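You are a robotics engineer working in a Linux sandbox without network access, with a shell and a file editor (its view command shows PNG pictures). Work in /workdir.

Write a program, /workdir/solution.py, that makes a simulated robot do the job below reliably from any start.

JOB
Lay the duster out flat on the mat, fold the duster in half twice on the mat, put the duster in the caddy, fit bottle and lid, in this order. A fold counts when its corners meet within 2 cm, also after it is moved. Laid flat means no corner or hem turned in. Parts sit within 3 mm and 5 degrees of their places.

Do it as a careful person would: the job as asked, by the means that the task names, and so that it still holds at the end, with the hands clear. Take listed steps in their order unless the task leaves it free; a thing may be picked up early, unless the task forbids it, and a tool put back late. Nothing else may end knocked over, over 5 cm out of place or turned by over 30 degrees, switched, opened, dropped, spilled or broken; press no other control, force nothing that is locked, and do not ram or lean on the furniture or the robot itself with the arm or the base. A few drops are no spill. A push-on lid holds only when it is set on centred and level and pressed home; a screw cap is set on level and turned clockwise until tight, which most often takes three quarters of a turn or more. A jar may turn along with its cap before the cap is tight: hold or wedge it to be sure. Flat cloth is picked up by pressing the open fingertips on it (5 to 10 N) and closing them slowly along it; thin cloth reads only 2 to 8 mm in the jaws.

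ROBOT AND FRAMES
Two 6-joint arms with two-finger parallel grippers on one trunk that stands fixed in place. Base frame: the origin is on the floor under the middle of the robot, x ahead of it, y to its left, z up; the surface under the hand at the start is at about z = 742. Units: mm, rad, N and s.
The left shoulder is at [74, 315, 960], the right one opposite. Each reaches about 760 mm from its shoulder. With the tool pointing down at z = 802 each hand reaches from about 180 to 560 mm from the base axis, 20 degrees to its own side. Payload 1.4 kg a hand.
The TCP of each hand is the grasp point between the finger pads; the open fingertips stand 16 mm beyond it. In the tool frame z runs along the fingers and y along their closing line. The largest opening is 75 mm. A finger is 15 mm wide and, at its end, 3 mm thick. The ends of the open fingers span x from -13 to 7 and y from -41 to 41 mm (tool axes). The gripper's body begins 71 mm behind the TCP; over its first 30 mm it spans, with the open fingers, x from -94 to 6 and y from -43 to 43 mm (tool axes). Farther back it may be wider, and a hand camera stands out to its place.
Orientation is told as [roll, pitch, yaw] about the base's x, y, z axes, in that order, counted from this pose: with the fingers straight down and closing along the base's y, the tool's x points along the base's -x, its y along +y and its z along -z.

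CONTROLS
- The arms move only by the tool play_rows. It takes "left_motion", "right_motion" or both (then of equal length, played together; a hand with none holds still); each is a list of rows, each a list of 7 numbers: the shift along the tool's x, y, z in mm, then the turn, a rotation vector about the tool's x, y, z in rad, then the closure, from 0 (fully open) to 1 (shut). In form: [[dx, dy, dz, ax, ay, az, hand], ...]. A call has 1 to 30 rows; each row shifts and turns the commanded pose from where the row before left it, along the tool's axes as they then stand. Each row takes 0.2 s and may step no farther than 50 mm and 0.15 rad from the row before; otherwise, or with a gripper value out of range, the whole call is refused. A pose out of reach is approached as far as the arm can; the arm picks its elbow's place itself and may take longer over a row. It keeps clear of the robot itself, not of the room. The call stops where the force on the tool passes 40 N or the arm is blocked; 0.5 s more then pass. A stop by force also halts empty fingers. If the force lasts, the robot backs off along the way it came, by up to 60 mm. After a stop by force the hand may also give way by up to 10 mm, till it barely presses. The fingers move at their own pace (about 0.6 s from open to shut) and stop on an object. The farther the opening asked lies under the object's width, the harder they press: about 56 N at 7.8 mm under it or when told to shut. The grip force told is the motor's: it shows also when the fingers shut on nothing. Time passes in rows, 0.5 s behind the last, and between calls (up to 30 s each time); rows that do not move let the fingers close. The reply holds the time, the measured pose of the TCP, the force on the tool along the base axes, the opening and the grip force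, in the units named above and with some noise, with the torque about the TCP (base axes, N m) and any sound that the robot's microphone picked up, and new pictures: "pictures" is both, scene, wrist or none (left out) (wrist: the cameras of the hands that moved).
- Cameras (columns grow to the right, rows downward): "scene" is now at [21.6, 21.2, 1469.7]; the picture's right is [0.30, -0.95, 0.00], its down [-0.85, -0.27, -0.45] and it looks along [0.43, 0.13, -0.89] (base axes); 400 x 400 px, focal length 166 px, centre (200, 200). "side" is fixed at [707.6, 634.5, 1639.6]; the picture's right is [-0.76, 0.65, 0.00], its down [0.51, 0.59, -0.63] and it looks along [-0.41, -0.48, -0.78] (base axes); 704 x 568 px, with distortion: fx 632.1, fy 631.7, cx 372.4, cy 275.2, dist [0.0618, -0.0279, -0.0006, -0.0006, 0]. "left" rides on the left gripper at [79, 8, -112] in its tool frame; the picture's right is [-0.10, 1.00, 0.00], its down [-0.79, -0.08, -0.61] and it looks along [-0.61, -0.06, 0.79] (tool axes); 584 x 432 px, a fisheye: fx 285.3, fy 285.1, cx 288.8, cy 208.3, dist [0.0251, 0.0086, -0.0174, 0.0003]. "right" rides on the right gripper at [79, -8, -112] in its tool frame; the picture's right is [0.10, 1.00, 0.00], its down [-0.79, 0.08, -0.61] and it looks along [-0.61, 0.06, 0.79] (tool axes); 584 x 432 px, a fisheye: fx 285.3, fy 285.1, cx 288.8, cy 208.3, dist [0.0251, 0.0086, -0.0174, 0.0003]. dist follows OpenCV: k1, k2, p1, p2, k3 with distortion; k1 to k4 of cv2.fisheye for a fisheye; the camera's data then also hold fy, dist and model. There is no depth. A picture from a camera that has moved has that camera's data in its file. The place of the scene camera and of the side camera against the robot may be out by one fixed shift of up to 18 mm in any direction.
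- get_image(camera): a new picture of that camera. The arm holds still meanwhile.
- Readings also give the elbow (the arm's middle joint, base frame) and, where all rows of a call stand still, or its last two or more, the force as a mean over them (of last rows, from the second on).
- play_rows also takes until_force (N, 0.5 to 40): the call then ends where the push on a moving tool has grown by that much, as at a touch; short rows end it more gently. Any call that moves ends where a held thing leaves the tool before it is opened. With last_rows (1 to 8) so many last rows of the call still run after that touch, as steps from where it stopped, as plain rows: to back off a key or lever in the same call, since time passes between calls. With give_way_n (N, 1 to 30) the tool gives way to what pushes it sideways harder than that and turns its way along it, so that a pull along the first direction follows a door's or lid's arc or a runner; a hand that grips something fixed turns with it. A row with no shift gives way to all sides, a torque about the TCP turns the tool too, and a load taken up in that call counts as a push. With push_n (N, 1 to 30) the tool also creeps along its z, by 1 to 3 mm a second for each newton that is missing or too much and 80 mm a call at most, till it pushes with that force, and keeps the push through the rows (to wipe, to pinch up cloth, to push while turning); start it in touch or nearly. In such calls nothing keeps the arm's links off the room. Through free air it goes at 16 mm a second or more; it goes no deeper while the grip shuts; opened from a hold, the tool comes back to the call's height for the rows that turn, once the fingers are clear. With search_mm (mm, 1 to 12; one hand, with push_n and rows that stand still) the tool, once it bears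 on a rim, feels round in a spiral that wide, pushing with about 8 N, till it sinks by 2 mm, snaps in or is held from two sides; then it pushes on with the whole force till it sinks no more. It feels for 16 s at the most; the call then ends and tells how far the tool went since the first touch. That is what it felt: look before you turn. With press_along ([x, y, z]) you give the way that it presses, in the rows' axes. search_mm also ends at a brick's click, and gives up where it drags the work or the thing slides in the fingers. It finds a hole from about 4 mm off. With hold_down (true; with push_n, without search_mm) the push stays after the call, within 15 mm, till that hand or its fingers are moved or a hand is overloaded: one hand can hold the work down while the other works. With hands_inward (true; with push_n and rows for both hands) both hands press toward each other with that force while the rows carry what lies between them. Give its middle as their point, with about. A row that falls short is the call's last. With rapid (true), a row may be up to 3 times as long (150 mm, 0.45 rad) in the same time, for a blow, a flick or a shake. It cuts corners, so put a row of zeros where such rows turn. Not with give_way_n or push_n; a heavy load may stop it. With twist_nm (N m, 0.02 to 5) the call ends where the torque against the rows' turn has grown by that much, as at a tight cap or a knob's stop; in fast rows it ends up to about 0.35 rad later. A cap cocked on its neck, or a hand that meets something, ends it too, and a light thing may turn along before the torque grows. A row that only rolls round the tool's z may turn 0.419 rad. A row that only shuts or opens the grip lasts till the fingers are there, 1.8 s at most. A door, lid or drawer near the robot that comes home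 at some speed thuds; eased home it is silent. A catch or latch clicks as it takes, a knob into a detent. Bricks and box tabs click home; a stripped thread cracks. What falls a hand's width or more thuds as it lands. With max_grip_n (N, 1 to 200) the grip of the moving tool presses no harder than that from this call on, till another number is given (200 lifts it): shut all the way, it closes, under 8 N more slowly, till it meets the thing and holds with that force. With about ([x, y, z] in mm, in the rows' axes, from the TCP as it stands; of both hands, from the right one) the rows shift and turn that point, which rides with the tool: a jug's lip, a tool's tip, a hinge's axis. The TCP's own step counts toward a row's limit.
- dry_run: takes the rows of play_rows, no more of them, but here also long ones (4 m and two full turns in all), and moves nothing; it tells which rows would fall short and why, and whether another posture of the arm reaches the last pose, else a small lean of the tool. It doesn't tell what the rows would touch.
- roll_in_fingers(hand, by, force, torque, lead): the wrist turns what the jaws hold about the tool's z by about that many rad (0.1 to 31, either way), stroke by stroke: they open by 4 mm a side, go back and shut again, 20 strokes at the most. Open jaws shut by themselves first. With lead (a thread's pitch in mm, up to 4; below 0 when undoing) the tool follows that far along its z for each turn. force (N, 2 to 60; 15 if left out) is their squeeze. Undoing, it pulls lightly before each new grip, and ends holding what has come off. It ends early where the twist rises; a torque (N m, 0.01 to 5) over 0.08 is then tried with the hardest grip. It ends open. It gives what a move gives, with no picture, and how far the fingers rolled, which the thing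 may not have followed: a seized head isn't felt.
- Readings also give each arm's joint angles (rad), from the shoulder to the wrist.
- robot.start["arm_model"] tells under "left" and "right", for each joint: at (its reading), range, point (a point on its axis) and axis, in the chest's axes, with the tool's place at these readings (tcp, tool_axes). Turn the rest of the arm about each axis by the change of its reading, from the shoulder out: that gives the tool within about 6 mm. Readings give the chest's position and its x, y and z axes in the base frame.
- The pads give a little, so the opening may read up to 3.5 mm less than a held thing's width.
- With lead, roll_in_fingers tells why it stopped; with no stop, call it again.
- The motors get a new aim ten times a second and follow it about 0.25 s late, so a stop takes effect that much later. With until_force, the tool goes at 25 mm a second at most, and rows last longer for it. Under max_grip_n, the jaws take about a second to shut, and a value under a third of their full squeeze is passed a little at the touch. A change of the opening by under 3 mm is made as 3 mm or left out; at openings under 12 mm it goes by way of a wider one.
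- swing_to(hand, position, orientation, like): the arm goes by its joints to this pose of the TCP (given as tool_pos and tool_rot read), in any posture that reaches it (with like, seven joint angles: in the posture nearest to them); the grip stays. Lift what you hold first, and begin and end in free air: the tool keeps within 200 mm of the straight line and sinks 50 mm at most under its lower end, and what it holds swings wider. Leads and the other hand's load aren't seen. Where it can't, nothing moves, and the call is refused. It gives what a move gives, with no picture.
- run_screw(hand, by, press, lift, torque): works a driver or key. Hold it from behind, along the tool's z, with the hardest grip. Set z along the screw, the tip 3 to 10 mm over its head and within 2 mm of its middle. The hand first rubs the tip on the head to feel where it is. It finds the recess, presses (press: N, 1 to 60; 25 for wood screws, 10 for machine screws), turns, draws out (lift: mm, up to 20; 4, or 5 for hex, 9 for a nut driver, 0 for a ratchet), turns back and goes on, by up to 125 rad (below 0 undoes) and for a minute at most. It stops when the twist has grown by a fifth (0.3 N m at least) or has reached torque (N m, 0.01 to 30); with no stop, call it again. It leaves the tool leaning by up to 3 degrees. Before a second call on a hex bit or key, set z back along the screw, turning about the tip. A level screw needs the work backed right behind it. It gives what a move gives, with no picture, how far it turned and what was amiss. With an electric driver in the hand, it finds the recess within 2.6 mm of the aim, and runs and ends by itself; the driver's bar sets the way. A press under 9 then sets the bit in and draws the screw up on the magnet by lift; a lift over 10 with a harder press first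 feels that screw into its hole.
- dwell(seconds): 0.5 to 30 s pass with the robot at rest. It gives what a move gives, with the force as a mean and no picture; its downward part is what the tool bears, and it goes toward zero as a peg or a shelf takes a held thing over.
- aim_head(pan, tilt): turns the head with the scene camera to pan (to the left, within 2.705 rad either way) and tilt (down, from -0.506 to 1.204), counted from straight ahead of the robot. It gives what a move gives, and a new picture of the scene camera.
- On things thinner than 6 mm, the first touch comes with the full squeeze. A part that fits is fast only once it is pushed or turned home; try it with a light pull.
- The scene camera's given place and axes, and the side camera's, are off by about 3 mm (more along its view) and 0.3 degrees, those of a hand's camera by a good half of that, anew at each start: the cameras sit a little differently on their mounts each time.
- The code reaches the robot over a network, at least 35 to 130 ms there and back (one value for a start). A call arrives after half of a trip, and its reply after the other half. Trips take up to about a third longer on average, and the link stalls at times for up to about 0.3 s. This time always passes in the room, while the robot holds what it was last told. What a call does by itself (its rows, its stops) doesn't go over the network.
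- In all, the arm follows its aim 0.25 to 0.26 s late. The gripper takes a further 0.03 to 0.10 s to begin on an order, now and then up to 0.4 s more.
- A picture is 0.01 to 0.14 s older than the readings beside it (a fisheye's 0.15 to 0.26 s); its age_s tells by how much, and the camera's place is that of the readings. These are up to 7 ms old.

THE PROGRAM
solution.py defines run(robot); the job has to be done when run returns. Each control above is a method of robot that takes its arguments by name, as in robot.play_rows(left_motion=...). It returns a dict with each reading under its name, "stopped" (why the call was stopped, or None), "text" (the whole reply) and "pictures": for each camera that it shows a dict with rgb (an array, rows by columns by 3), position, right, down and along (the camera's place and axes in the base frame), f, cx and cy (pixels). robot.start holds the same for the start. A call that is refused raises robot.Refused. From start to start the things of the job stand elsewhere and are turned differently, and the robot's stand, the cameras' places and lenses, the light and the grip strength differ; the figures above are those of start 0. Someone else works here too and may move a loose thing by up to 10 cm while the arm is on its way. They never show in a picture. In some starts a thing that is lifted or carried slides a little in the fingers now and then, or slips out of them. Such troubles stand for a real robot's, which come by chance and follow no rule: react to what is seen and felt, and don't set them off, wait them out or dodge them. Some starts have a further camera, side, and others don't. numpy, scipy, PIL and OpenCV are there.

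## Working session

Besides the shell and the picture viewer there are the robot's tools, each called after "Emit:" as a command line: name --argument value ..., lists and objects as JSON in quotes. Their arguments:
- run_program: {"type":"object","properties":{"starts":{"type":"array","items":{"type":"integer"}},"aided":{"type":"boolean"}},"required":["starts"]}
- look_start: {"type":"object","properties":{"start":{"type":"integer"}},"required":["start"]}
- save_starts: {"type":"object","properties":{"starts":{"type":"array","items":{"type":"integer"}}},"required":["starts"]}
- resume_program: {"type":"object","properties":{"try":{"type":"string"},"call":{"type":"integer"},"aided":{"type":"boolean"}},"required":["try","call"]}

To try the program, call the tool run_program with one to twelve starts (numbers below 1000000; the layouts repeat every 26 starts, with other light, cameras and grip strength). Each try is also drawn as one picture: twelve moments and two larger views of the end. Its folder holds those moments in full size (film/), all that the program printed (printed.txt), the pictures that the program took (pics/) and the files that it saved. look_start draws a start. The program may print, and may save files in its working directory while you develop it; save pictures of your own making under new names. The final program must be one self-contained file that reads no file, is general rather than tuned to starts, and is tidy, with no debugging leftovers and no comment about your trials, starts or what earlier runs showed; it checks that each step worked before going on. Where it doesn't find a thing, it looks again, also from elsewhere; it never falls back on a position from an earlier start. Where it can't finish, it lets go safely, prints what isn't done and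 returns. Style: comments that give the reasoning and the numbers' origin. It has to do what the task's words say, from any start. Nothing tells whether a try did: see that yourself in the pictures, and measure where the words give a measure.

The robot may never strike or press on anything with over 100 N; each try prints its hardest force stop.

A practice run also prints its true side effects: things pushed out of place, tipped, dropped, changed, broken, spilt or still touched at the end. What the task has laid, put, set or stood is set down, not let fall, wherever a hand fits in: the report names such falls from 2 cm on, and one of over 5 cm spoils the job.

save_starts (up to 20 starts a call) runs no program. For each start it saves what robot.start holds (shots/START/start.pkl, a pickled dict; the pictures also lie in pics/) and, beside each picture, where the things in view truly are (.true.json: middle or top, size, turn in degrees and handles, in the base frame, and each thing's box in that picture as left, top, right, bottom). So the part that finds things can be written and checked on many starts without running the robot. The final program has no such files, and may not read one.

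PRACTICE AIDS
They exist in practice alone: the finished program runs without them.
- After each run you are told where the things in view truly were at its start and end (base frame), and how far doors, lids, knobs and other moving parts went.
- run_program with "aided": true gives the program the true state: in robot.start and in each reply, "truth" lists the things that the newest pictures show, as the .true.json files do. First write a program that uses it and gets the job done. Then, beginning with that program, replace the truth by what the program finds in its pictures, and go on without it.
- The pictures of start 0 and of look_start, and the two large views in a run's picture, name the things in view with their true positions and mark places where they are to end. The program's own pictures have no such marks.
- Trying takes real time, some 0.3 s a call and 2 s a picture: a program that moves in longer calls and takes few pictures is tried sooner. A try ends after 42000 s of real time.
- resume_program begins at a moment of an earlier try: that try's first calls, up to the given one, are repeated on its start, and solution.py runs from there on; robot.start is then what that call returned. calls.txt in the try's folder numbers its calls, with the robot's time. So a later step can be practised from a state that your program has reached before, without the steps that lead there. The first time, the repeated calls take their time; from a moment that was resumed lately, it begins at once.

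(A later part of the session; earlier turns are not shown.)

```bash
cd /workdir && cat src/p03_arm.py
```

```text
# ----------------------------------------------------------------------------
# The arms: self-calibration on the mat, and moves that allow for friction
# ----------------------------------------------------------------------------

class Calibration:
    """Kalman filter for how an arm truly stands, given its readings.

    The readings are off by up to 6 degrees. Every hand picture that shows the
    mat's edges tells the camera's true pose, and so trains this model. All
    places in the program are thereby counted from the mat.

    Unknowns, as (mean, spread), from fits of this model to the arms:"""

    PRIOR = np.array(
        [(0, .015), (0, .02), (0, .02), (0, .05), (0, .05), (0, .06)]              # joint offsets, rad
        + [(.42, .15), (.08, .05), (.05, .05), (.07, .1), (.15, .1), (.12, .1)]    # twist per rad of lag
        + [(0, 1e-6), (.0008, .0005), (0, .0015), (.007, .004), (.008, .01), (.004, .01)]  # sag per N m
        + [(0, 1.5), (0, 1.5), (0, 4), (0, .003), (0, .003), (0, .003)]            # tool shift and turn
        + [(6, 14), (0, 14), (0, 5), (0, .008), (-.015, .008)])                    # base shift and lean
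    UNMODELLED = np.diag(np.square([0.8, 0.8, 0.6, 0.002, 0.002, 0.002]))          # what such fits leave

    def __init__(self, hand):
        self.hand = hand
        self.mean = self.PRIOR[:, 0].copy()
        self.cov = np.diag(self.PRIOR[:, 1] ** 2)

    def pose(self, q, lag):
        """The true TCP and tool axes, and how they change with the unknowns."""
        p, rot, points, axes = forward(self.hand, q)
        # Rough masses (kg) of the links and the hand; only the trend with posture matters.
        masses = [(1, points[1:3].mean(0), 1.2), (2, points[2:4].mean(0), 1.0),
                  (4, points[4], 0.85), (5, p - rot @ (30, 0, 95), 0.8)]
        load = 9.81e-3 * sum(m * (np.arange(6) <= link) * cross2(c - points, axes) for link, c, m in masses)
        m = self.mean
        p, rot, points, axes = forward(self.hand, q + m[:6] + m[6:12] * lag + m[12:18] * load)
        joints = np.vstack([np.cross(axes, p - points).T, axes.T])
        arm, lean = p + rot @ m[18:21] - points[0], turn([m[27], m[28], 0])
        base = np.vstack([np.c_[np.eye(3), np.cross(np.eye(3)[:2], arm).T], np.c_[np.zeros((3, 3)), np.eye(3)[:, :2]]])
        slope = np.hstack([joints, joints * lag, joints * load, np.kron(np.eye(2), rot), base])
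        return points[0] + m[24:27] + lean @ arm, lean @ rot @ turn(m[21:24]), slope

    def joints_for(self, p, rot):
        """The readings at which the tool truly has this pose. At an end stop it gives up 1 degree rather than 1 mm."""
        q, weights = np.clip(inverse(self.hand, p, rot)[0], JOINT_MIN, JOINT_MAX), np.repeat((1, 57), 3)
        for _ in range(6):
            true_p, true_rot, slope = self.pose(q, np.zeros(6))
            error = weights * np.r_[p - true_p, turn_vector(rot @ true_rot.T)]
            bounds = np.maximum(JOINT_MIN - q, -0.3), np.minimum(JOINT_MAX - q, 0.3)
            step = lsq_linear(weights[:, None] * slope[:, :6], error, bounds, method="bvls").x
            q = q + step
            if norm(step) < 0.002:
                break
        return q

    def correct(self, view, read, q, lag, mat):
        """Gives the view its true place, and the tool's as view.tool; learns from the mat's edges, if given."""
        p, rot, slope = self.pose(q, lag)
        offset, mount = read[1].T @ (view.p - read[0]), read[1].T @ view.rot
        rays = []
        if mat is not None:
            rays = view.rays(mat_border(view))
            rays = rays[np.abs(mat.outside(border_misfit(mat, MAT_Z, rays, p + rot @ offset, rot @ mount)[1])) < 90]
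        spread = slope @ self.cov @ slope.T + self.UNMODELLED
        whiten = np.linalg.cholesky(np.linalg.inv(spread)).T
        x, view.support = np.zeros(6), 0

        def misfit(x):
            tool = turn(x[3:]) @ rot
            return view.focal[0] * border_misfit(mat, MAT_Z, rays, p + x[:3] + tool @ offset, tool @ mount)[0]

        def slope_at(x):
            steps = np.diag([0.1] * 3 + [0.0003] * 3)
            return np.array([(misfit(x + s) - misfit(x - s)) / (2 * s.sum()) for s in steps]).T

        if len(rays) >= 30:
            # Neighbouring border points err together, so each counts as if good to 1 px only.
            first = np.clip(view.focal[0] * np.sqrt(np.trace(spread[3:, 3:])) + 2, 3, 25)
            for width in np.repeat(np.geomspace(first, 0.7, 5), 3):
                r, grad = misfit(x), slope_at(x)
                # What hides the mat gives false edges inside it, never outside.
                weight = 1 / (1 + (r / width / np.where(r > 0, 1 + width / 8, 1)) ** 2) ** 2 / max(width / 2, 1) ** 2
                info = grad.T @ (weight[:, None] * grad)
                pull = grad.T @ (weight * (grad @ x - r))
                x = np.linalg.solve(info + whiten.T @ whiten, pull)
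            r = misfit(x)
            support = int(np.sum(np.abs(r) < 0.8))
            if support >= max(25, 0.4 * len(r)) and np.mean(r > 2.5) < 0.08 and norm(whiten @ x) < 7:
                view.support = support
                gain = self.cov @ slope.T @ whiten.T @ whiten
                self.mean += gain @ x
                self.cov -= gain @ (spread - np.linalg.inv(info + whiten.T @ whiten)) @ gain.T
            else:
                x = np.zeros(6)
        view.tool = p + x[:3], turn(x[3:]) @ rot
        view.p, view.rot = view.tool[0] + view.tool[1] @ offset, view.tool[1] @ mount
        view.surprise = x


class Arm:
    # Friction leaves each joint about this far short of its command (readings against commands).
    FRICTION = np.array([0.005, 0.018, 0.016, 0.011, 0.010, 0.009])
    STIFFNESS = np.array([80.0, 80.0, 80.0, 10.0, 10.0, 10.0])   # N m / rad; agrees with the force readings

    def __init__(self, hand, reply):
        self.hand = hand
        self.calibration = Calibration(hand)
        self.closure = 0.0
        self.grip = None    # how it pinches the duster, while it does
        self.in_step = True     # whether the commanded pose is known exactly
        self.take(reply)
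        self.anchor()

    def take(self, reply):
        rot = Rotation.from_euler("xyz", reply[self.hand + "_tool_rot"]).as_matrix() @ FINGERS_DOWN
        self.read = np.array(reply[self.hand + "_tool_pos"], float), rot
        self.q = inverse(self.hand, *self.read)[0]
        self.width, self.joints = reply[self.hand + "_width"], list(reply[self.hand + "_joint angles"])
        self.squeeze = reply[self.hand + "_finger_force"]
        self.force = np.array(reply.get(self.hand + "_mean force", reply[self.hand + "_force"]), float)

    def anchor(self):
        """Takes the present readings for the commanded pose."""
        self.sent, self.aim, self.lead = self.read, self.q.copy(), np.zeros(6)
        self.goal = self.pose()
        self.stance = stance_of(*self.goal)

    def lag(self):
        return np.clip(self.q - inverse(self.hand, *self.sent)[0], -0.04, 0.04)

    def pose(self):
        return self.calibration.pose(self.q, self.lag())[:2]

    def tips(self):
        p, rot = self.pose()
        return p + rot @ (-3, 0, TIP)

    def command(self, q):
        """Joint command that brings the arm to q: it leads by the friction, the way each joint goes."""
        step = q - self.aim
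        moving = np.abs(step) > 0.0015
        self.lead = np.where(moving, np.sign(step) * self.FRICTION, self.lead)
        self.aim = np.where(moving, q, self.aim)
        return np.clip(q + self.lead, JOINT_MIN - 0.03, JOINT_MAX + 0.03)

    def pushing(self, pose, force, point=(-3, 0, TIP)):
        """Joint command for a pose in which a point of the tool bears on something: it bends the soft joints just so far."""
        self.goal, q = pose, self.calibration.joints_for(*pose)
        p, rot, points, axes = forward(self.hand, q)
        return self.command(q + np.cross(axes, p + rot @ point - points) @ force / 1000 / self.STIFFNESS)

    def row_to(self, q, closure):
        p, rot = forward(self.hand, q)[:2]
        row = [*(self.sent[1].T @ (p - self.sent[0])), *turn_vector(self.sent[1].T @ rot), closure]
        self.sent = p, rot
        return [float(v) for v in row]


def rest_stance(hand):
    """Up and out to the side, out of the other hand's way and of the head's view."""
    return Stance((280, 400 * SIDE[hand], 965), 0, 0.15)


def raised(hand, p, rot):
    """This pose moved up over everything on the table, and inward where the reach asks for it."""
    inward = -at(along(bearing(hand, p)), 0)
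    for back in range(0, 120, 15):
        higher = at(p, max(p[2], 915)) + back * inward
        if reaches(hand, higher, rot, spare=5, margin=0):
            return higher, rot
    return p, rot


def rows_needed(hand, q0, q1):
    """A row may go 50 mm and 0.15 rad at most; the fastest eighth of the move sets the pace.

    Shoulder and elbow lift the arm's weight, and fall behind if asked for more than 0.1 rad a row."""
    poses = [forward(hand, q)[:2] for q in np.linspace(q0, q1, 9)]
    pace = max(max(norm(p1 - p0) / 46, norm(turn_vector(rot0.T @ rot1)) / 0.138)
               for (p0, rot0), (p1, rot1) in zip(poses, poses[1:]))
    return max(1, int(np.ceil(8 * pace)), int(np.ceil((np.abs(q1 - q0) / (.14, .1, .1, .16, .16, .16)).max())))


def straight(starts, legs):
    """The hands' stances at each row on straight lines; each leg is ({hand: stance}, mm to a row)."""
    for goals, step in legs:
        # The yaw is counted from the arm's bearing, so it never passes the last joint's end stops.
        ends = {hand: [np.r_[s.tips, wrap(s.yaw - bearing(hand, s.tips)), s.pitch, s.roll] for s in (starts[hand], goal)]
                for hand, goal in goals.items()}
        count = int(np.ceil(max(max(norm((b - a)[:3]) / step, norm((b - a)[3:]) / 0.12, 1) for a, b in ends.values())))
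        for share in np.arange(1, count + 1) / count:
            between = {hand: a + share * (b - a) for hand, (a, b) in ends.items()}
            yield {hand: Stance(x[:3], x[3] + bearing(hand, x), *x[4:]) for hand, x in between.items()}
        starts = goals


class Rig:
    """Both arms and the cameras. Poses given to it are true ones: (TCP, tool axes)."""

    def __init__(self, robot):
        self.robot = robot
        self.arms = {hand: Arm(hand, robot.start) for hand in SIDE}
        self.mat = self.caddy = None
        self.floor = None   # the part of the mat that is clear of other things
        self.room = {}      # boxes to keep out of, by name, as (footprint, top)
        self.chance = np.random.default_rng(0)      # so that no second look is from just the same place

    def take(self, reply):
        for arm in self.arms.values():
            arm.take(reply)
        return reply

    def angles(self, hand):
        return inverse(hand, *self.arms[hand].goal)[0]

    def room_gap(self, hand, q):
        """How clear one arm is of the table, the boxes and the robot's body."""
        shape = balls(hand, q)
        gaps = [body_gap(hand, q), (shape[1:, 2] - shape[1:, 3]).min() - MAT_Z]
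        for square, top in self.room.values():
            gaps.append((np.hypot(square.distance(shape), np.maximum(shape[:, 2] - top, 0)) - shape[:, 3]).min())
        return min(gaps)

    def arms_gap(self, angles):
        """How clear the arms are of each other with these hands at these joint angles, and the other as it stands.

        The robot refuses a row by its own readings, so those must be clear too; 12 mm are for the commands' lead."""
        angles = {hand: angles[hand] if hand in angles else self.angles(hand) for hand in SIDE}
        least = gap(*(balls(hand, q) for hand, q in angles.items()))
        if least < 60:
            errors = {hand: arm.calibration.mean for hand, arm in self.arms.items()}
            least = min(least + 6, gap(*(balls(hand, q - errors[hand][:6]) - np.r_[errors[hand][24:27], 0]
                                         for hand, q in angles.items())))
        return least - 12

    def clearance(self, angles):
        return min(self.arms_gap(angles), *(self.room_gap(hand, q) for hand, q in angles.items()))

    def stance_gap(self, *steps):
        """The least clearance in mm over these {hand: stance}."""
        return min(self.clearance(angles_of(poses_of(stances))) for stances in steps)

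    def kept_apart(self, stances):
        """Where the arms would meet, these hands lean away from each other until they don't."""
        left, right = (stances.get(hand, arm.stance).tips for hand, arm in self.arms.items())
        inward, best = unit(unit((right - left)[:2]) + (0, -1)), (-np.inf, stances)
        for lean in np.arange(0, 0.9, 0.04):
            leant = {hand: stance.swung(SIDE[hand] * lean * inward) for hand, stance in stances.items()}
            best = max(best, (self.arms_gap(angles_of(poses_of(leant))), leant), key=lambda b: b[0])
            if best[0] >= 0:
                break
        return best[1]

    def play(self, commands, still=0, **options):
        """Plays joint commands, given for each hand as a list of (angles, closure)."""
        steps = {hand: [] for hand in commands}
        last = {hand: inverse(hand, *self.arms[hand].sent)[0] for hand in commands}
        for step in zip(*commands.values()):
            parts = 1 if options.get("rapid") else max(rows_needed(hand, last[hand], q) for hand, (q, _) in zip(commands, step))
            for hand, (q, closure) in zip(commands, step):
                steps[hand] += [(between, closure) for between in np.linspace(last[hand], q, parts + 1)[1:]]
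                last[hand], self.arms[hand].closure = q, closure
        for hand in commands:
            steps[hand] += [(last[hand], self.arms[hand].closure)] * still
        count = max(map(len, steps.values()))
        for first in range(0, count, 30):
            before = {hand: self.arms[hand].sent for hand in commands}
            rows = {hand + "_motion": [self.arms[hand].row_to(*step) for step in steps[hand][first:first + 30]]
                    for hand in commands}
            try:
                reply = self.take(self.robot.play_rows(**rows, **options))
            except self.robot.Refused as refusal:
                for hand, sent in before.items():
                    self.arms[hand].anchor()
                    self.arms[hand].sent = sent
                raise Knocked(str(refusal))
            # A row that falls short ends the call as well, but is told under a name of its own.
            stopped = reply["stopped"] or next((str(reply[name]) for name in reply if "out of reach" in name), None)
            if not stopped:
                continue
            say('SHORT', [reply[n] for n in reply if 'out of reach' in n], 'gap', self.arms_gap({h: a.q + a.calibration.mean[:6] for h, a in self.arms.items()}), [np.round(a.q, 3).tolist() for a in self.arms.values()]) #DEV
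            for arm in self.arms.values():     # after a stop the robot commands the pose that it measures
                arm.sent, arm.in_step = arm.read if arm.hand in commands else arm.sent, False
            # Cloth that shifts between closing jaws stops a call too; the caller checks its grip. A near miss does no harm either.
            row, short = re.search(r"row (\d+)", stopped), re.search(r"short by ([\d.]+) mm and ([\d.]+) rad", stopped)
            near_miss = not reply["stopped"] and short and float(short[1]) <= 20 and float(short[2]) <= 0.11
            if not near_miss and ("left the tool" not in stopped or any(self.arms[hand].grip is None for hand in commands)):
                for hand in commands:
                    self.arms[hand].anchor()
                raise Knocked(stopped)
            done = first + (int(row[1]) if row else 30)
            if done < count or not near_miss:
                self.play({hand: steps[hand][min(done, count - 1):] for hand in commands}, **options)
            return

    def fall_into_step(self, hand):
        """Rows only shift the commanded pose. After a call was cut short, this tells the robot the pose itself."""
        arm = self.arms[hand]
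        angles = Rotation.from_matrix(arm.sent[1] @ FINGERS_DOWN).as_euler("xyz")
        try:
            before = arm.read[0] #DEV
            self.take(self.robot.swing_to(hand=hand, position=arm.sent[0].tolist(), orientation=angles.tolist(), like=arm.joints))
            say('INSTEP', hand, arm.read[0] - before) #DEV
            arm.in_step = True
        except self.robot.Refused as refusal:
            print("swing_to:", refusal)

    def follow(self, path, still=0, **options):
        """Goes by the joints through a list of {hand: pose}, a row or more to each."""
        commands = {}
        for hand, goal in path[-1].items():
            arm = self.arms[hand]
            commands[hand] = [(arm.command(arm.calibration.joints_for(*poses[hand])), arm.closure) for poses in path]
            arm.goal = goal
        self.play(commands, still, **options)

    def parted(self, poses):
        """Poses a little way off, to which these hands get with the arms drawing apart from the start."""
        start = angles_of(poses)

        def moved(hand, outward, up):
            q = inverse(hand, poses[hand][0] + up * UP, poses[hand][1])[0]
            return q - (outward, 0, 0, 0, 0, 0)

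        def merit(end):
            steps = [{hand: start[hand] + share * (q - start[hand]) for hand, q in end.items()} for share in (0.1, 0.4, 1)]
            room = min(0, *(self.room_gap(hand, q) for step in steps for hand, q in step.items()))
            return np.dot([self.arms_gap(step) for step in steps], (6, 1, 0.3)) + 8 * room

        ways = [[moved(hand, outward, up) for outward in (0, 0.2) for up in (0, 40) if up or not outward or p[2] > 790]
                for hand, (p, _) in poses.items()]
        best = max((dict(zip(poses, ends)) for ends in product(*ways)), key=merit)
        return {hand: forward(hand, q)[:2] for hand, q in best.items()}

    def swing(self, goals, still=0):
        """By the joints to these poses or stances, round about if the straight way is not clear."""
        poses = {hand: goal.pose(hand) if isinstance(goal, Stance) else goal for hand, goal in goals.items()}
        now, first = {hand: self.arms[hand].goal for hand in goals}, []

        def aside(where):
            return {hand: stance_of(*pose).moved((0, 55 * SIDE[hand], 45)).pose(hand) for hand, pose in where.items()}

        def least_gap(route):
            stops = [np.array([*angles_of(stop).values()]) for stop in [now] + route + [poses]]
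            return min(self.clearance(dict(zip(poses, q))) for a, b in zip(stops, stops[1:]) for q in np.linspace(a, b, 12))

        if self.arms_gap({}) < -5:  # from so near, the robot lets the arms only part
            now = self.parted(now)
            first = [now]
        rest = {hand: rest_stance(hand).pose(hand) for hand in goals}
        risen, above = ({hand: raised(hand, *where[hand]) for hand in goals} for where in (now, poses))
        routes = [[], [above], [risen], [risen, above], [aside(poses)], [aside(now)], [aside(now), aside(poses)],
                  [risen, aside(above), aside(poses)], [aside(now), aside(risen), aside(above), aside(poses)]]
        routes += [[risen, {**risen, hand: above[hand]}, above] for hand in goals]
        routes += [[aside(risen), rest, {**rest, hand: aside(above)[hand]}, aside(above)] for hand in goals]
        enough = min(5, *(self.clearance(angles_of(end)) - 3 for end in (now, poses)))
        route = next((route for route in routes if least_gap(route) >= enough), None)
        if route is None:
            route = max(routes, key=least_gap)
            say('tight swing', least_gap(route), enough) #DEV
            if least_gap(route) < min(enough - 5, -18):   # more than the balls and boxes have to spare
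                raise Failed("no clear way for the arm")
        for hand, goal in goals.items():
            self.arms[hand].stance = goal if isinstance(goal, Stance) else stance_of(*goal)
        self.follow(first + route + [poses], still)
        for hand in goals:
            if not self.arms[hand].in_step:
                self.fall_into_step(hand)
                self.follow([{hand: poses[hand]}], still)

    def line(self, *legs, still=0, **options):
        """Straight from stance to stance; each leg is ({hand: stance}, mm to a row)."""
        steps = [self.kept_apart(stances) for stances in straight({hand: arm.stance for hand, arm in self.arms.items()}, legs)]
        for hand, stance in steps[-1].items():
            self.arms[hand].stance = stance
        self.follow([poses_of(stances) for stances in steps], still, **options)

    def shifted(self, hands, shift):
        return {hand: self.arms[hand].stance.moved(shift) for hand in hands}

    def press(self, hands, force, still=1):
        """Leans the fingertips on what is under them."""
        self.play({hand: [(self.arms[hand].pushing(self.arms[hand].goal, -share * force * UP), self.arms[hand].closure)
                          for share in (0.5, 1)] for hand in hands}, still)

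    def rub(self, shifts, widths, force, rows, still=1):
        """Slides the hands by these shifts with a downward force, while the jaws go to these openings."""
        commands = {}
        for hand, shift in shifts.items():
            arm = self.arms[hand]
            closures = np.linspace(arm.closure, 1 - widths[hand] / OPENING, rows + 1)[1:]
            # Small steps under 12 mm would go by way of a wider opening, so that part is one step.
            closures[:-1] = np.minimum(closures[:-1], 0.8)
            start, step, commands[hand] = arm.stance, arm.grip.step * (closures[-1] > 0.9), []
            for row, closure in enumerate(closures, 1):
                arm.stance = start.moved(shift * row / rows)
                if step:
                    arm.stance.roll = np.arcsin(step / max(OPENING * (1 - closure), 10 + 1.5 * abs(step)))
                # A row that only works the jaws may last 1.8 s; with a hair of roll it lasts 0.2 s.
                hair = (0, 0, 0, 0, 0, 0.002 * ((rows - row) % 2))
                commands[hand].append((arm.pushing(arm.stance.pose(hand), -force * UP) + hair, float(closure)))
        self.play(commands, still)

    def slide(self, legs, force, friction, exact=False):
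        """Drags the fingertips along with a downward force; each leg is a shift for each hand.

        The soft wrists would trail by 2 cm, so the commands also allow for this share of the force as friction.
        With `exact`, the readings tell how far they have got, and they go on until they are there."""
        arms = {hand: self.arms[hand] for hand in legs[0]}
        ends = {hand: arm.tips()[:2] + sum(leg[hand] for leg in legs) for hand, arm in arms.items()}
        ways = [{hand: unit(shift) for hand, shift in leg.items()} for leg in legs]
        for _ in range(4 if exact else 1):
            commands = {hand: [] for hand in arms}
            for shifts, way in zip(legs, ways):
                rows = max(int(np.ceil(max(map(norm, shifts.values())) / 7)), 1)
                for hand, arm in arms.items():
                    for _ in range(rows):
                        arm.stance = arm.stance.moved(at(shifts[hand] / rows, 0))
                        commands[hand].append((arm.pushing(arm.stance.pose(hand), force * at(friction * way[hand], -1)), arm.closure))
            self.play(commands, still=1)
            legs, ways = [{hand: ends[hand] - arm.tips()[:2] for hand, arm in arms.items()}], ways[-1:]
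            say('slid', *[x for hand, arm in arms.items() for x in (hand, 'lacking', legs[0][hand], 'z', float(arm.tips()[2]), 'F', arm.force)]) #DEV
            if max(legs[0][hand] @ ways[0][hand] for hand in arms) < 2:
                break
        for arm in arms.values():   # else they would go on as the force lets up
            arm.stance = Stance(at(arm.tips(), arm.stance.tips[2]), arm.stance.yaw, arm.stance.pitch, arm.stance.roll)

    def settle(self, hands, within=2.0, tries=3):
        """Takes out what friction has left between each hand and its goal."""
        for _ in range(tries):
            commands = {}
            for hand in hands:
                arm = self.arms[hand]
                p, rot = arm.pose()
                if norm(p - arm.goal[0]) + 100 * norm(turn_vector(rot @ arm.goal[1].T)) <= within + 0.5:
                    continue
                error = arm.calibration.joints_for(*arm.goal) - arm.calibration.joints_for(p, rot)
                lead, way = inverse(hand, *arm.sent)[0] - arm.q, np.sign(error)
                # A joint that is pushed the right way already needs the rest of the way on top;
                # one that must turn back needs its friction the other way as well.
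                moving = np.abs(error) > np.array([1, 1, 1, 2, 2, 4]) * 0.001
                arm.lead = np.where(moving, way * np.maximum(way * lead, 0.85 * Arm.FRICTION), lead)
                arm.aim = arm.q + error * moving
                commands[hand] = [(arm.aim + arm.lead, arm.closure)]
            if not commands:
                return
            self.play(commands, still=1)

    def grip(self, widths, still=0, **options):
        """Moves the jaws to these openings; the row lasts until they are there."""
        self.play({hand: [(inverse(hand, *self.arms[hand].sent)[0], 1 - width / OPENING)]
                   for hand, width in widths.items()}, still, **options)

    def look(self, hand, learn=True):
        """A picture from a hand at rest, with its true place. learn=False leaves the calibration alone."""
        arm = self.arms[hand]
        for _ in range(4):
            view = View(self.robot.get_image(camera=hand)["pictures"][hand])
            # A picture is older than its given place, so it is of use only if the arm had come to rest.
            if norm(view.p - arm.read[0] - arm.read[1] @ hand_camera(hand)[0]) < 2.5:
                break
            say('stale', norm(view.p - arm.read[0] - arm.read[1] @ hand_camera(hand)[0])) #DEV
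            self.take(self.robot.dwell(seconds=0.5))
        arm.calibration.correct(view, arm.read, arm.q, arm.lag(), self.mat if learn else None)
        rows, cols = view.rgb.shape[:2]
        covered = behind_gripper(np.stack(np.meshgrid(np.arange(cols), np.arange(rows)), -1), arm.width).astype(np.uint8)
        for *centre, radius in balls(OTHER[hand], self.angles(OTHER[hand])):
            size = view.focal[0] * (radius + 15) / max(norm(centre - view.p), 100)
            cv2.circle(covered, tuple(int(x) for x in view.project(centre)[0]), int(size), 1, -1)
        view.covered = covered > 0
        return view
```

```bash
cd /workdir && cat src/dev.py src/p06_cloth_sight.py
```

```text
# ---- development only ----
import pickle, os, time
DEV = dict(views=[], truth=None, t=0, calls=0, log=[], rig=None)
def say(*a):
    s = ' '.join(np.array2string(np.asarray(x), precision=1, suppress_small=True) if isinstance(x, np.ndarray) else ('%.2f' % x if isinstance(x, float) else str(x)) for x in a)
    with open('dev.txt', 'a') as f: f.write('[%d %.0fs] %s\n' % (DEV['calls'], DEV['t'], s))
class TimeUp(BaseException): pass
class Spy:
    def __init__(s, robot): s.r = robot; s.start = robot.start; s.Refused = robot.Refused; DEV['truth'] = robot.start.get('truth')
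    def __getattr__(s, n):
        f = getattr(s.r, n)
        def g(**k):
            if DEV['t'] > DEV.get('limit', 1e9): raise TimeUp()
            r = f(**k); DEV['calls'] += 1; DEV['t'] = r.get('t', DEV['t'])
            if r.get('truth'):
                old = {t['name'] + ('T' if 'top' in t else ''): t for t in DEV['truth'] or []}
                old.update({t['name'] + ('T' if 'top' in t else ''): t for t in r['truth']}); DEV['truth'] = list(old.values())
            if r.get('stopped'): say('STOPPED', r['stopped'], '|', r.get('text','')[:0])
            if 'sound' in r.get('text', '') or 'heard' in r.get('text', ''): say('SOUND', [l for l in r['text'].split('\n') if 'sound' in l or 'heard' in l])
            return r
        return g
def truth(name, top=False):
    for t in DEV['truth'] or []:
        if t['name'] == name and ('top' in t) == top: return t
def keep(view, label=''):
    d = {k: (np.packbits(v) if k == 'covered' else v) for k, v in view.__dict__.items() if k not in ('smooth', 'share', 'rgb')}
    os.makedirs('views', exist_ok=True); n = len(DEV['views']); DEV['views'].append(0)
    cv2.imwrite('views/%03d.png' % n, view.rgb[:, :, ::-1])
    pickle.dump((d, label, DEV['truth'], DEV['calls'], DEV['rig'] and DEV['rig'].mat and DEV['rig'].mat.__dict__), open('views/%03d.pkl' % n, 'wb'))
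    du = truth('duster')
    say('view', n, label, getattr(view, 'hand', ''), getattr(view, 'support', ''), *([view.surprise * [1, 1, 1, 57, 57, 57]] if hasattr(view, 'surprise') else []), *([np.array(du['own_corners']).astype(int).tolist(), du['lies_open']] if du else []))
    return view
_look = Rig.look
def _look2(self, hand, *a, **k):
    DEV['rig'] = self
    import sys
    v=_look(self, hand, *a, **k); v.hand=hand; v.width=self.arms[hand].width
    return keep(v, sys._getframe(1).f_code.co_name.replace('<listcomp>','look_at'))
Rig.look = _look2
def side_view(rig, label='side'):
    if 'side' in rig.robot.start['pictures'] or DEV.get('side'): return keep(View(rig.robot.get_image(camera='side')['pictures']['side']), label)
def _flat(o):
    if isinstance(o, Spy): return None
    if type(o).__name__ in globals() and hasattr(o, '__dict__'): return ('__obj__', type(o).__name__, _flat(o.__dict__))
    if isinstance(o, dict): return {k: _flat(v) for k, v in o.items()}
    if isinstance(o, (list, tuple)): return type(o)(_flat(v) for v in o)
    return o
def _unflat(o):
    if isinstance(o, tuple) and len(o) == 3 and isinstance(o[0], str) and o[0] == '__obj__':
        x = object.__new__(globals()[o[1]]); x.__dict__.update(_unflat(o[2])); return x
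    if isinstance(o, dict): return {k: _unflat(v) for k, v in o.items()}
    if isinstance(o, (list, tuple)): return type(o)(_unflat(v) for v in o)
    return o
def save_state(obj, name):
    pickle.dump((_flat(obj), DEV['truth']), open('state_%s.pkl' % name, 'wb')); say('STATE', name)
def load_state(path, robot):
    obj, DEV['truth'] = pickle.load(open(path, 'rb')); obj = _unflat(obj); getattr(obj, 'rig', obj).robot = robot; getattr(obj, 'rig', obj).chance = np.random.default_rng(0); return obj
try: DEV['var']=int(os.getcwd().split('start')[-1].split('_')[0])
except Exception: DEV['var']=0
def offset(rig):
    return at(rig.mat.centre-np.array(truth('mat',True)['top'][:2]),0)
def own(rig):
    return np.array(truth('duster')['own_corners'])+offset(rig)
def dev_pinch(rig,grips,shifts):
    for h,g in grips.items():
        c=g.spot or Spot(g.stance.tips,None); d=np.linalg.norm(own(rig)[:,:2]-c.tip[:2]-shifts[h][:2],axis=1) if truth('duster') else np.zeros(1)
        say('PINCH',h,type(c).__name__,c.tip,'q',float(getattr(c,'quality',0)),'angle',float(getattr(c,'angle',0)),'own',int(d.argmin()),float(d.min()),'bite',g.bite,'draw',g.draw,'cost',float(g.cost),'yaw',int(np.degrees(wrap(g.stance.yaw))),'pitch',g.stance.pitch,'shift',shifts[h],'err',rig.arms[h].tips()-g.stance.tips-shifts[h],'F',rig.arms[h].force)
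def dev_look(rig,hands,label):
    if not DEV.get('looks',1): return
    for h in hands:
        v=View(rig.robot.get_image(camera=h)['pictures'][h]); a=rig.arms[h]; a.calibration.correct(v,a.read,a.q,a.lag(),None); v.hand=h; v.width=a.width
        keep(v,label); say('  tips',h,a.tips(),'w',a.width)
    if label in ('hang','draped','carried','inside','tent','shaken','unshaken') and not side_view(rig,label+'_side'):
        keep(View(rig.robot.get_image(camera='scene')['pictures']['scene']),label+'_scene')
def gaps(rig):
    c=own(rig); return np.array([np.linalg.norm(c[i]-c[j]) for i,j in ((0,1),(1,2),(2,3),(3,0),(0,2),(1,3))])
def dev_fold(rig,duster,box,stray):
    if 'plan' in DEV and box.half.max()<110 and rig.mat.outside(box.centre)<0: dev_at(DEV['plan'],'after',[])
    say('FOLD size',2*box.half,'at',box.centre,'yaw',box.yaw,'stray',float(stray.min()),float(stray.max()),'spread',duster.spread,*(['gaps',gaps(rig),'top',truth('duster')['top_z'],'open',truth('duster')['lies_open']] if truth('duster') else []))
def dev_part(rig,hand,part):
    rig.look(hand,learn=False); dev_parts(rig)
def dev_parts(rig):
    if truth('caddy'):
        c=Square(truth('caddy',True)['top'],np.radians(truth('caddy',True)['yaw']+90),0)
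        say('  TRUE', *[x for n in ('polish bottle','caddy lid') for x in (n,c.local(truth(n)['centre']),truth(n)['foot_top_z'],truth(n)['yaw'],truth(n)['tilt'])],'caddy',truth('caddy')['centre'],truth('caddy')['yaw'])
def dev_round(rig,duster):
    n=DEV['round']=DEV.get('round',-1)+1
    du=truth('duster')
    say('ROUND',n,'spread',duster.spread,*(['true',du['lies_open'],'top',du['top_z'],'gaps',gaps(rig)] if du else []),'unseen',duster.unseen,[round(float(c.quality),2) for c in duster.corners[:4]])

def dev_at(p,label,hands,*more):
    rig=p.rig; dev_look(rig,hands,'near')
    if label in ('lifted','top','laid') and DEV.get('looks',1): side_view(rig,label+'_side')
    if not truth('duster'): return
    loc=lambda c: np.c_[(c[...,:2]-p.origin)@p.way,(c[...,:2]-p.origin)@p.across,c[...,2]-MAT_Z].round().astype(int).tolist()
    if label=='before': DEV['ids']=np.argsort(own(rig)[:,:2]@p.way); DEV['plan']=p
    ids=DEV['ids']; a,b=rig.arms[p.first],rig.arms[p.second]
    say('AT',label,'moving',ids[:2].tolist(),loc(own(rig)[ids[:2]]),'static',loc(own(rig)[ids[2:]]),'A',loc(a.tips()[None]),'B',loc(b.tips()[None]),'w',a.width,b.width,'F',(a.force.round().tolist(),b.force.round().tolist()) if label in('top','laid') else '',*[loc(m[None]) if isinstance(m,np.ndarray) and m.shape==(3,) else m for m in more])
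def dev_packet(rig,box,label,hands):
    dev_look(rig,hands,'near')
    if DEV.get('looks',1) and label!='carried': side_view(rig,label+'_side') or hands or dev_look(rig,['right'],'near')
    if truth('duster'):
        c=own(rig); tips=rig.arms['right'].tips()
        if label=='before': DEV['order']=np.argsort(c[:,2]); DEV['hand']=np.sign(cross2(box.axes[0],c.mean(0)[:2]-box.centre))
        u=box.axes[0] if label in ('before','held','after') else along(heading(tips-c.mean(0))+DEV['hand']*0.55)
        d=c[DEV['order']]-c[DEV['order'][0]]
        say('PK',label,'(short,inward,z)',np.c_[d[:,:2]@u,-DEV['hand']*d[:,:2]@left_of(u),d[:,2]].round().astype(int).tolist()[1:],'at',c.mean(0),'max',gaps(rig).max(),'head',heading(u),'tips',tips,'w',rig.arms['right'].width)

DEV['V']={}
def dev_pk(rig, label, hands, u):
    dev_look(rig, hands, 'near')
    if DEV.get('looks',1): side_view(rig, label + '_side')
    if not truth('duster'): return
    c = own(rig)
    if label == 'before': DEV['order'] = np.argsort(c[:, 2])
    d = c[DEV['order']] - c[DEV['order'][0]]
    say('PK', label, '(along,left,z)', np.c_[d[:, :2] @ u, d[:, :2] @ left_of(u), d[:, 2]].round().astype(int).tolist()[1:], 'at', at(rig.caddy.local(c.mean(0)), c[:, 2].mean()), 'max', gaps(rig).max(), 'open', truth('duster')['lies_open'], 'top', truth('duster')['top_z'], 'tips', rig.arms['right'].tips(), 'w', rig.arms['right'].width)


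# ----------------------------------------------------------------------------
# Seeing the duster
# ----------------------------------------------------------------------------

DUSTER = 295.0          # its side, as it measures when flat
CLOTH_Z = MAT_Z + 2     # where its hems lie


def borders(mask, origin):
    """The outer border of each part of a map: anticlockwise, a point to each mm."""
    contours, _ = cv2.findContours(mask.astype(np.uint8), cv2.RETR_EXTERNAL, cv2.CHAIN_APPROX_NONE)
    for contour in sorted(contours, key=cv2.contourArea, reverse=True):
        if cv2.contourArea(contour) < 300:
            break
        points = ndimage.gaussian_filter1d(contour[:, 0, ::-1] + origin, 1.0, axis=0, mode="wrap")
        if np.sum(cross2(points, np.roll(points, -1, axis=0))) < 0:
            points = points[::-1]
        points = np.vstack([points, points[:1]])
        way = np.r_[0, np.cumsum(np.linalg.norm(np.diff(points, axis=0), axis=1))]
        yield np.c_[tuple(np.interp(np.arange(0, way[-1]), way, points[:, k]) for k in (0, 1))]


class Spot:
    """A point of the duster's outline, the way out of the cloth there, and where it was seen from.

    A `raised` one, such as a fold's edge, is placed only roughly by a single picture."""

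    def __init__(self, tip, out, eye=None, raised=False):
        self.tip, self.out, self.eye, self.raised = at(tip, CLOTH_Z), out, eye, raised


class Corner(Spot):
    """A point that juts out of the duster's outline."""

    def __init__(self, border, index, eye):
        steps, ways, feet, self.runs, self.hems = np.arange(1, 200), [], [], [], []
        for side in (1, -1):
            edge = border[(index + side * steps) % len(border)]
            foot, way = edge[4:24].mean(0), unit(edge[14:24].mean(0) - edge[4:14].mean(0))
            straight = (np.abs(cross2(way, edge - foot)) < 2 + 0.08 * steps) & ((edge - foot) @ way > 0.9 * steps - 20)
            self.runs.append(int(np.argmin(np.r_[straight, False])))
            self.hems.append(edge)
            ways.append(way)
            feet.append(foot)
        self.ways = ways    # along its two hems; the cloth is on the first one's left and the second one's right
        self.angle = float(np.arccos(np.clip(ways[0] @ ways[1], -1, 1)))
        super().__init__(border[index], unit([ways[0][1] - ways[1][1], ways[1][0] - ways[0][0]] - ways[0] - ways[1]), eye)
        self.apex = feet[0] + ways[0] * cross2(feet[1] - feet[0], ways[1]) / max(cross2(ways[0], ways[1]), 0.1)
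        self.blunt = norm(self.apex - border[index])
        self.creases = 0.0

    def hem_spot(self, hem, distance):
        edge = self.hems[hem]
        way = unit(edge[distance + 20] - edge[distance - 20])
        return Spot(edge[distance], left_of(way) * (1 if hem else -1), self.eye)

    def rate(self):
        """0 to 1: how much it looks like a true corner that lies free.

        Those are square, sharp, smooth, and their hems run straight for a while.
        A fold that meets a hem looks much the same, but shows a crease or a round tip."""
        square = 0.25 + 0.75 * min(ramp(self.angle, 2.3, 1.75), 0.5 + 0.5 * ramp(self.angle, 0.8, 1.25))
        sharp = 0.3 + 0.7 * ramp(self.blunt * np.sin(self.angle / 2), 5.5, 2.5)
        free = 0.25 + 0.45 * ramp(min(self.runs), 20, 60) + 0.3 * ramp(max(self.runs), 40, 130)
        self.quality = square * sharp * free * (0.45 + 0.55 * ramp(self.creases, 0.05, 0.02))


class Sighting:
    """The duster in one picture, as a map of the mat's plane with 1 mm to a cell."""

    def __init__(self, view, centre, half):
        cells = np.arange(-half, half + 1.0)
        grid = np.stack(np.meshgrid(centre[0] + cells, centre[1] + cells, [CLOTH_Z], indexing="ij"), -1)[:, :, 0]
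        uv = view.project(grid).reshape(len(cells), len(cells), 2).astype(np.float32)

        def mapped(image):
            return cv2.remap(image.astype(np.float32), uv, None, cv2.INTER_LINEAR)

        self.origin, inside = grid[0, 0, :2], view.inside(uv)
        self.cloth = inside & (mapped(view.yellowness()) > 0.11)
        self.hidden = ~inside | (mapped(view.covered & ~view.yellow() & ~view.blue()) > 0.5)
        self.hidden &= ndimage.binary_dilation(ndimage.binary_erosion(self.hidden, iterations=3), iterations=4)
        self.blind = ndimage.binary_dilation(self.hidden, iterations=4)
        self.cloth = ndimage.binary_fill_holes(self.cloth)
        shade = cv2.GaussianBlur(np.log(mapped(view.smooth[..., :2].sum(2)) + 10), (0, 0), 1.5)
        slope = np.hypot(*np.gradient(shade))
        within = ndimage.binary_erosion(self.cloth, iterations=6)
        self.corners = []
        for border in borders(self.cloth, self.origin):
            ahead, behind = np.roll(border, -14, axis=0) - border, border - np.roll(border, 14, axis=0)
            bend = np.arctan2(cross2(behind, ahead), np.sum(behind * ahead, axis=1))
            for index in np.flatnonzero((bend > 0.5) & (bend == ndimage.maximum_filter1d(bend, 25, mode="wrap"))):
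                if self.blind[self.cell(border[(index + np.arange(-10, 11)) % len(border)])].any():
                    continue
                corner = Corner(border, index, view.p)
                near = within & (np.linalg.norm(grid - corner.tip, axis=2) < 42)
                corner.creases = float(np.percentile(slope[near], 95)) if near.any() else 1.0
                corner.rate()
                self.corners.append(corner)

    def cell(self, points):
        index = np.clip(np.round(np.asarray(points)[..., :2] - self.origin).astype(int), 0, len(self.cloth) - 1)
        return index[..., 0], index[..., 1]


def meeting(eyes, points):
    """Where the rays from the eyes through the points pass nearest to each other, and by how much they miss."""
    across = [np.eye(3) - np.outer(*[unit(p - eye)] * 2) for eye, p in zip(eyes, points)]
    spot = np.linalg.solve(sum(across) + 1e-9 * np.eye(3), sum(a @ eye for a, eye in zip(across, eyes)))
    return spot, 2 * max(norm(a @ (spot - eye)) for a, eye in zip(across, eyes))


class Duster:
    """What one or two pictures tell of the duster: outline, area and corners."""

    def __init__(self, views, centre, half=MAT_HALF + 90):
        sightings = [Sighting(view, centre, half) for view in views]
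        # A raised part hides some mat behind it, but another piece for each camera.
        mask = np.any([s.cloth for s in sightings], axis=0) & np.all([s.cloth | s.blind for s in sightings], axis=0)
        parts = blobs(mask, 2500)
        if not parts:
            raise Failed("the duster was not found")
        first, last, self.eye = sightings[0], sightings[-1], views[0].p
        self.border = next(borders(parts[0], first.origin))
        self.spread = parts[0].sum() / DUSTER**2
        self.centre = np.argwhere(parts[0]).mean(0) + first.origin
        self.unseen = int(np.sum(first.blind[first.cell(self.border)] & last.blind[last.cell(self.border)]))
        self.corners, left_over = [], sorted(last.corners if last is not first else [], key=lambda c: -c.quality)
        for corner in sorted(first.corners, key=lambda c: -c.quality):
            for twin in left_over:
                spot, miss = meeting((corner.eye, twin.eye), (corner.tip, twin.tip))
                if miss < 6 and MAT_Z - 10 < spot[2] < MAT_Z + 50 and corner.out @ twin.out > 0.7:
                    left_over.remove(twin)
                    corner.tip, corner.out = spot, unit(corner.out + twin.out)
                    # What stands off the mat mostly has other layers under it.
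                    corner.quality = (corner.quality + twin.quality) / 2 * (0.5 + 0.5 * ramp(spot[2], 775, 752))
                    break
            else:
                corner.quality *= 0.9 if last is first or last.blind[last.cell(corner.tip)] else 0.4
            self.corners.append(corner)
        for corner in left_over:
            corner.quality *= 0.9 if first.blind[first.cell(corner.tip)] else 0.4
        self.corners = [c for c in self.corners + left_over
                        if np.linalg.norm(self.border - c.tip[:2], axis=1).min() < 22]
        self.corners.sort(key=lambda c: -c.quality)

    def rectangle(self, way):
        """The rectangle that its outline follows best, with its first axis nearest to this direction."""
        centre, size, angle = cv2.minAreaRect(self.border.astype(np.float32))
        turns = int(np.round(wrap(heading(way) - np.radians(angle)) / (np.pi / 2)))
        first = np.r_[centre, np.radians(angle) + turns * np.pi / 2, np.roll(size, turns) / 2]
        x = least_squares(lambda x: Square(x[:2], x[2], x[3:]).outside(self.border), first,
                          loss="soft_l1", f_scale=2, x_scale=[1, 1, 0.01, 1, 1]).x
        return Square(x[:2], x[2], x[3:])

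    def tips(self, box):
        """The points of its outline that reach farthest toward the corners of this rectangle."""
        return np.array([self.border[np.argmax(self.border @ way)] for way in Square((0, 0), box.yaw, 1).corners()])

    def quad(self, box):
        """Where its sides meet near the corners of this rectangle; a tip that curls up doesn't count."""
        local, corners = box.local(self.border), []
        for signs in Square((0, 0), 0, 1).corners():
            inside, rows, offsets = box.half - local * signs, [], []
            for axis in (0, 1):
                edge = inside[(inside[:, 1 - axis] > 20) & (inside[:, 1 - axis] < 75) & (inside[:, axis] < 18)]
                slope, offset = np.polyfit(edge[:, 1 - axis], edge[:, axis], 1) if len(edge) > 20 else (0, 0)
                # Hems wave, so only half of the slope is trusted to go on.
                rows.append(np.roll((1, -slope / 2), axis))
                offsets.append(offset + slope / 2 * 47)
            corners.append(box.place(signs * (box.half - np.linalg.solve(rows, offsets))))
        return np.array(corners)

    def bulge(self, a, b):
        """How far the outline strays from the straight line between two of its points."""
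        i, j = sorted(int(np.argmin(np.linalg.norm(self.border - p[:2], axis=1))) for p in (a, b))
        arcs = self.border[i:j + 1], np.vstack([self.border[j:], self.border[:i + 1]])
        return min(float(np.abs(cross2(unit((b - a)[:2]), arc - a[:2])).max()) for arc in arcs)
```

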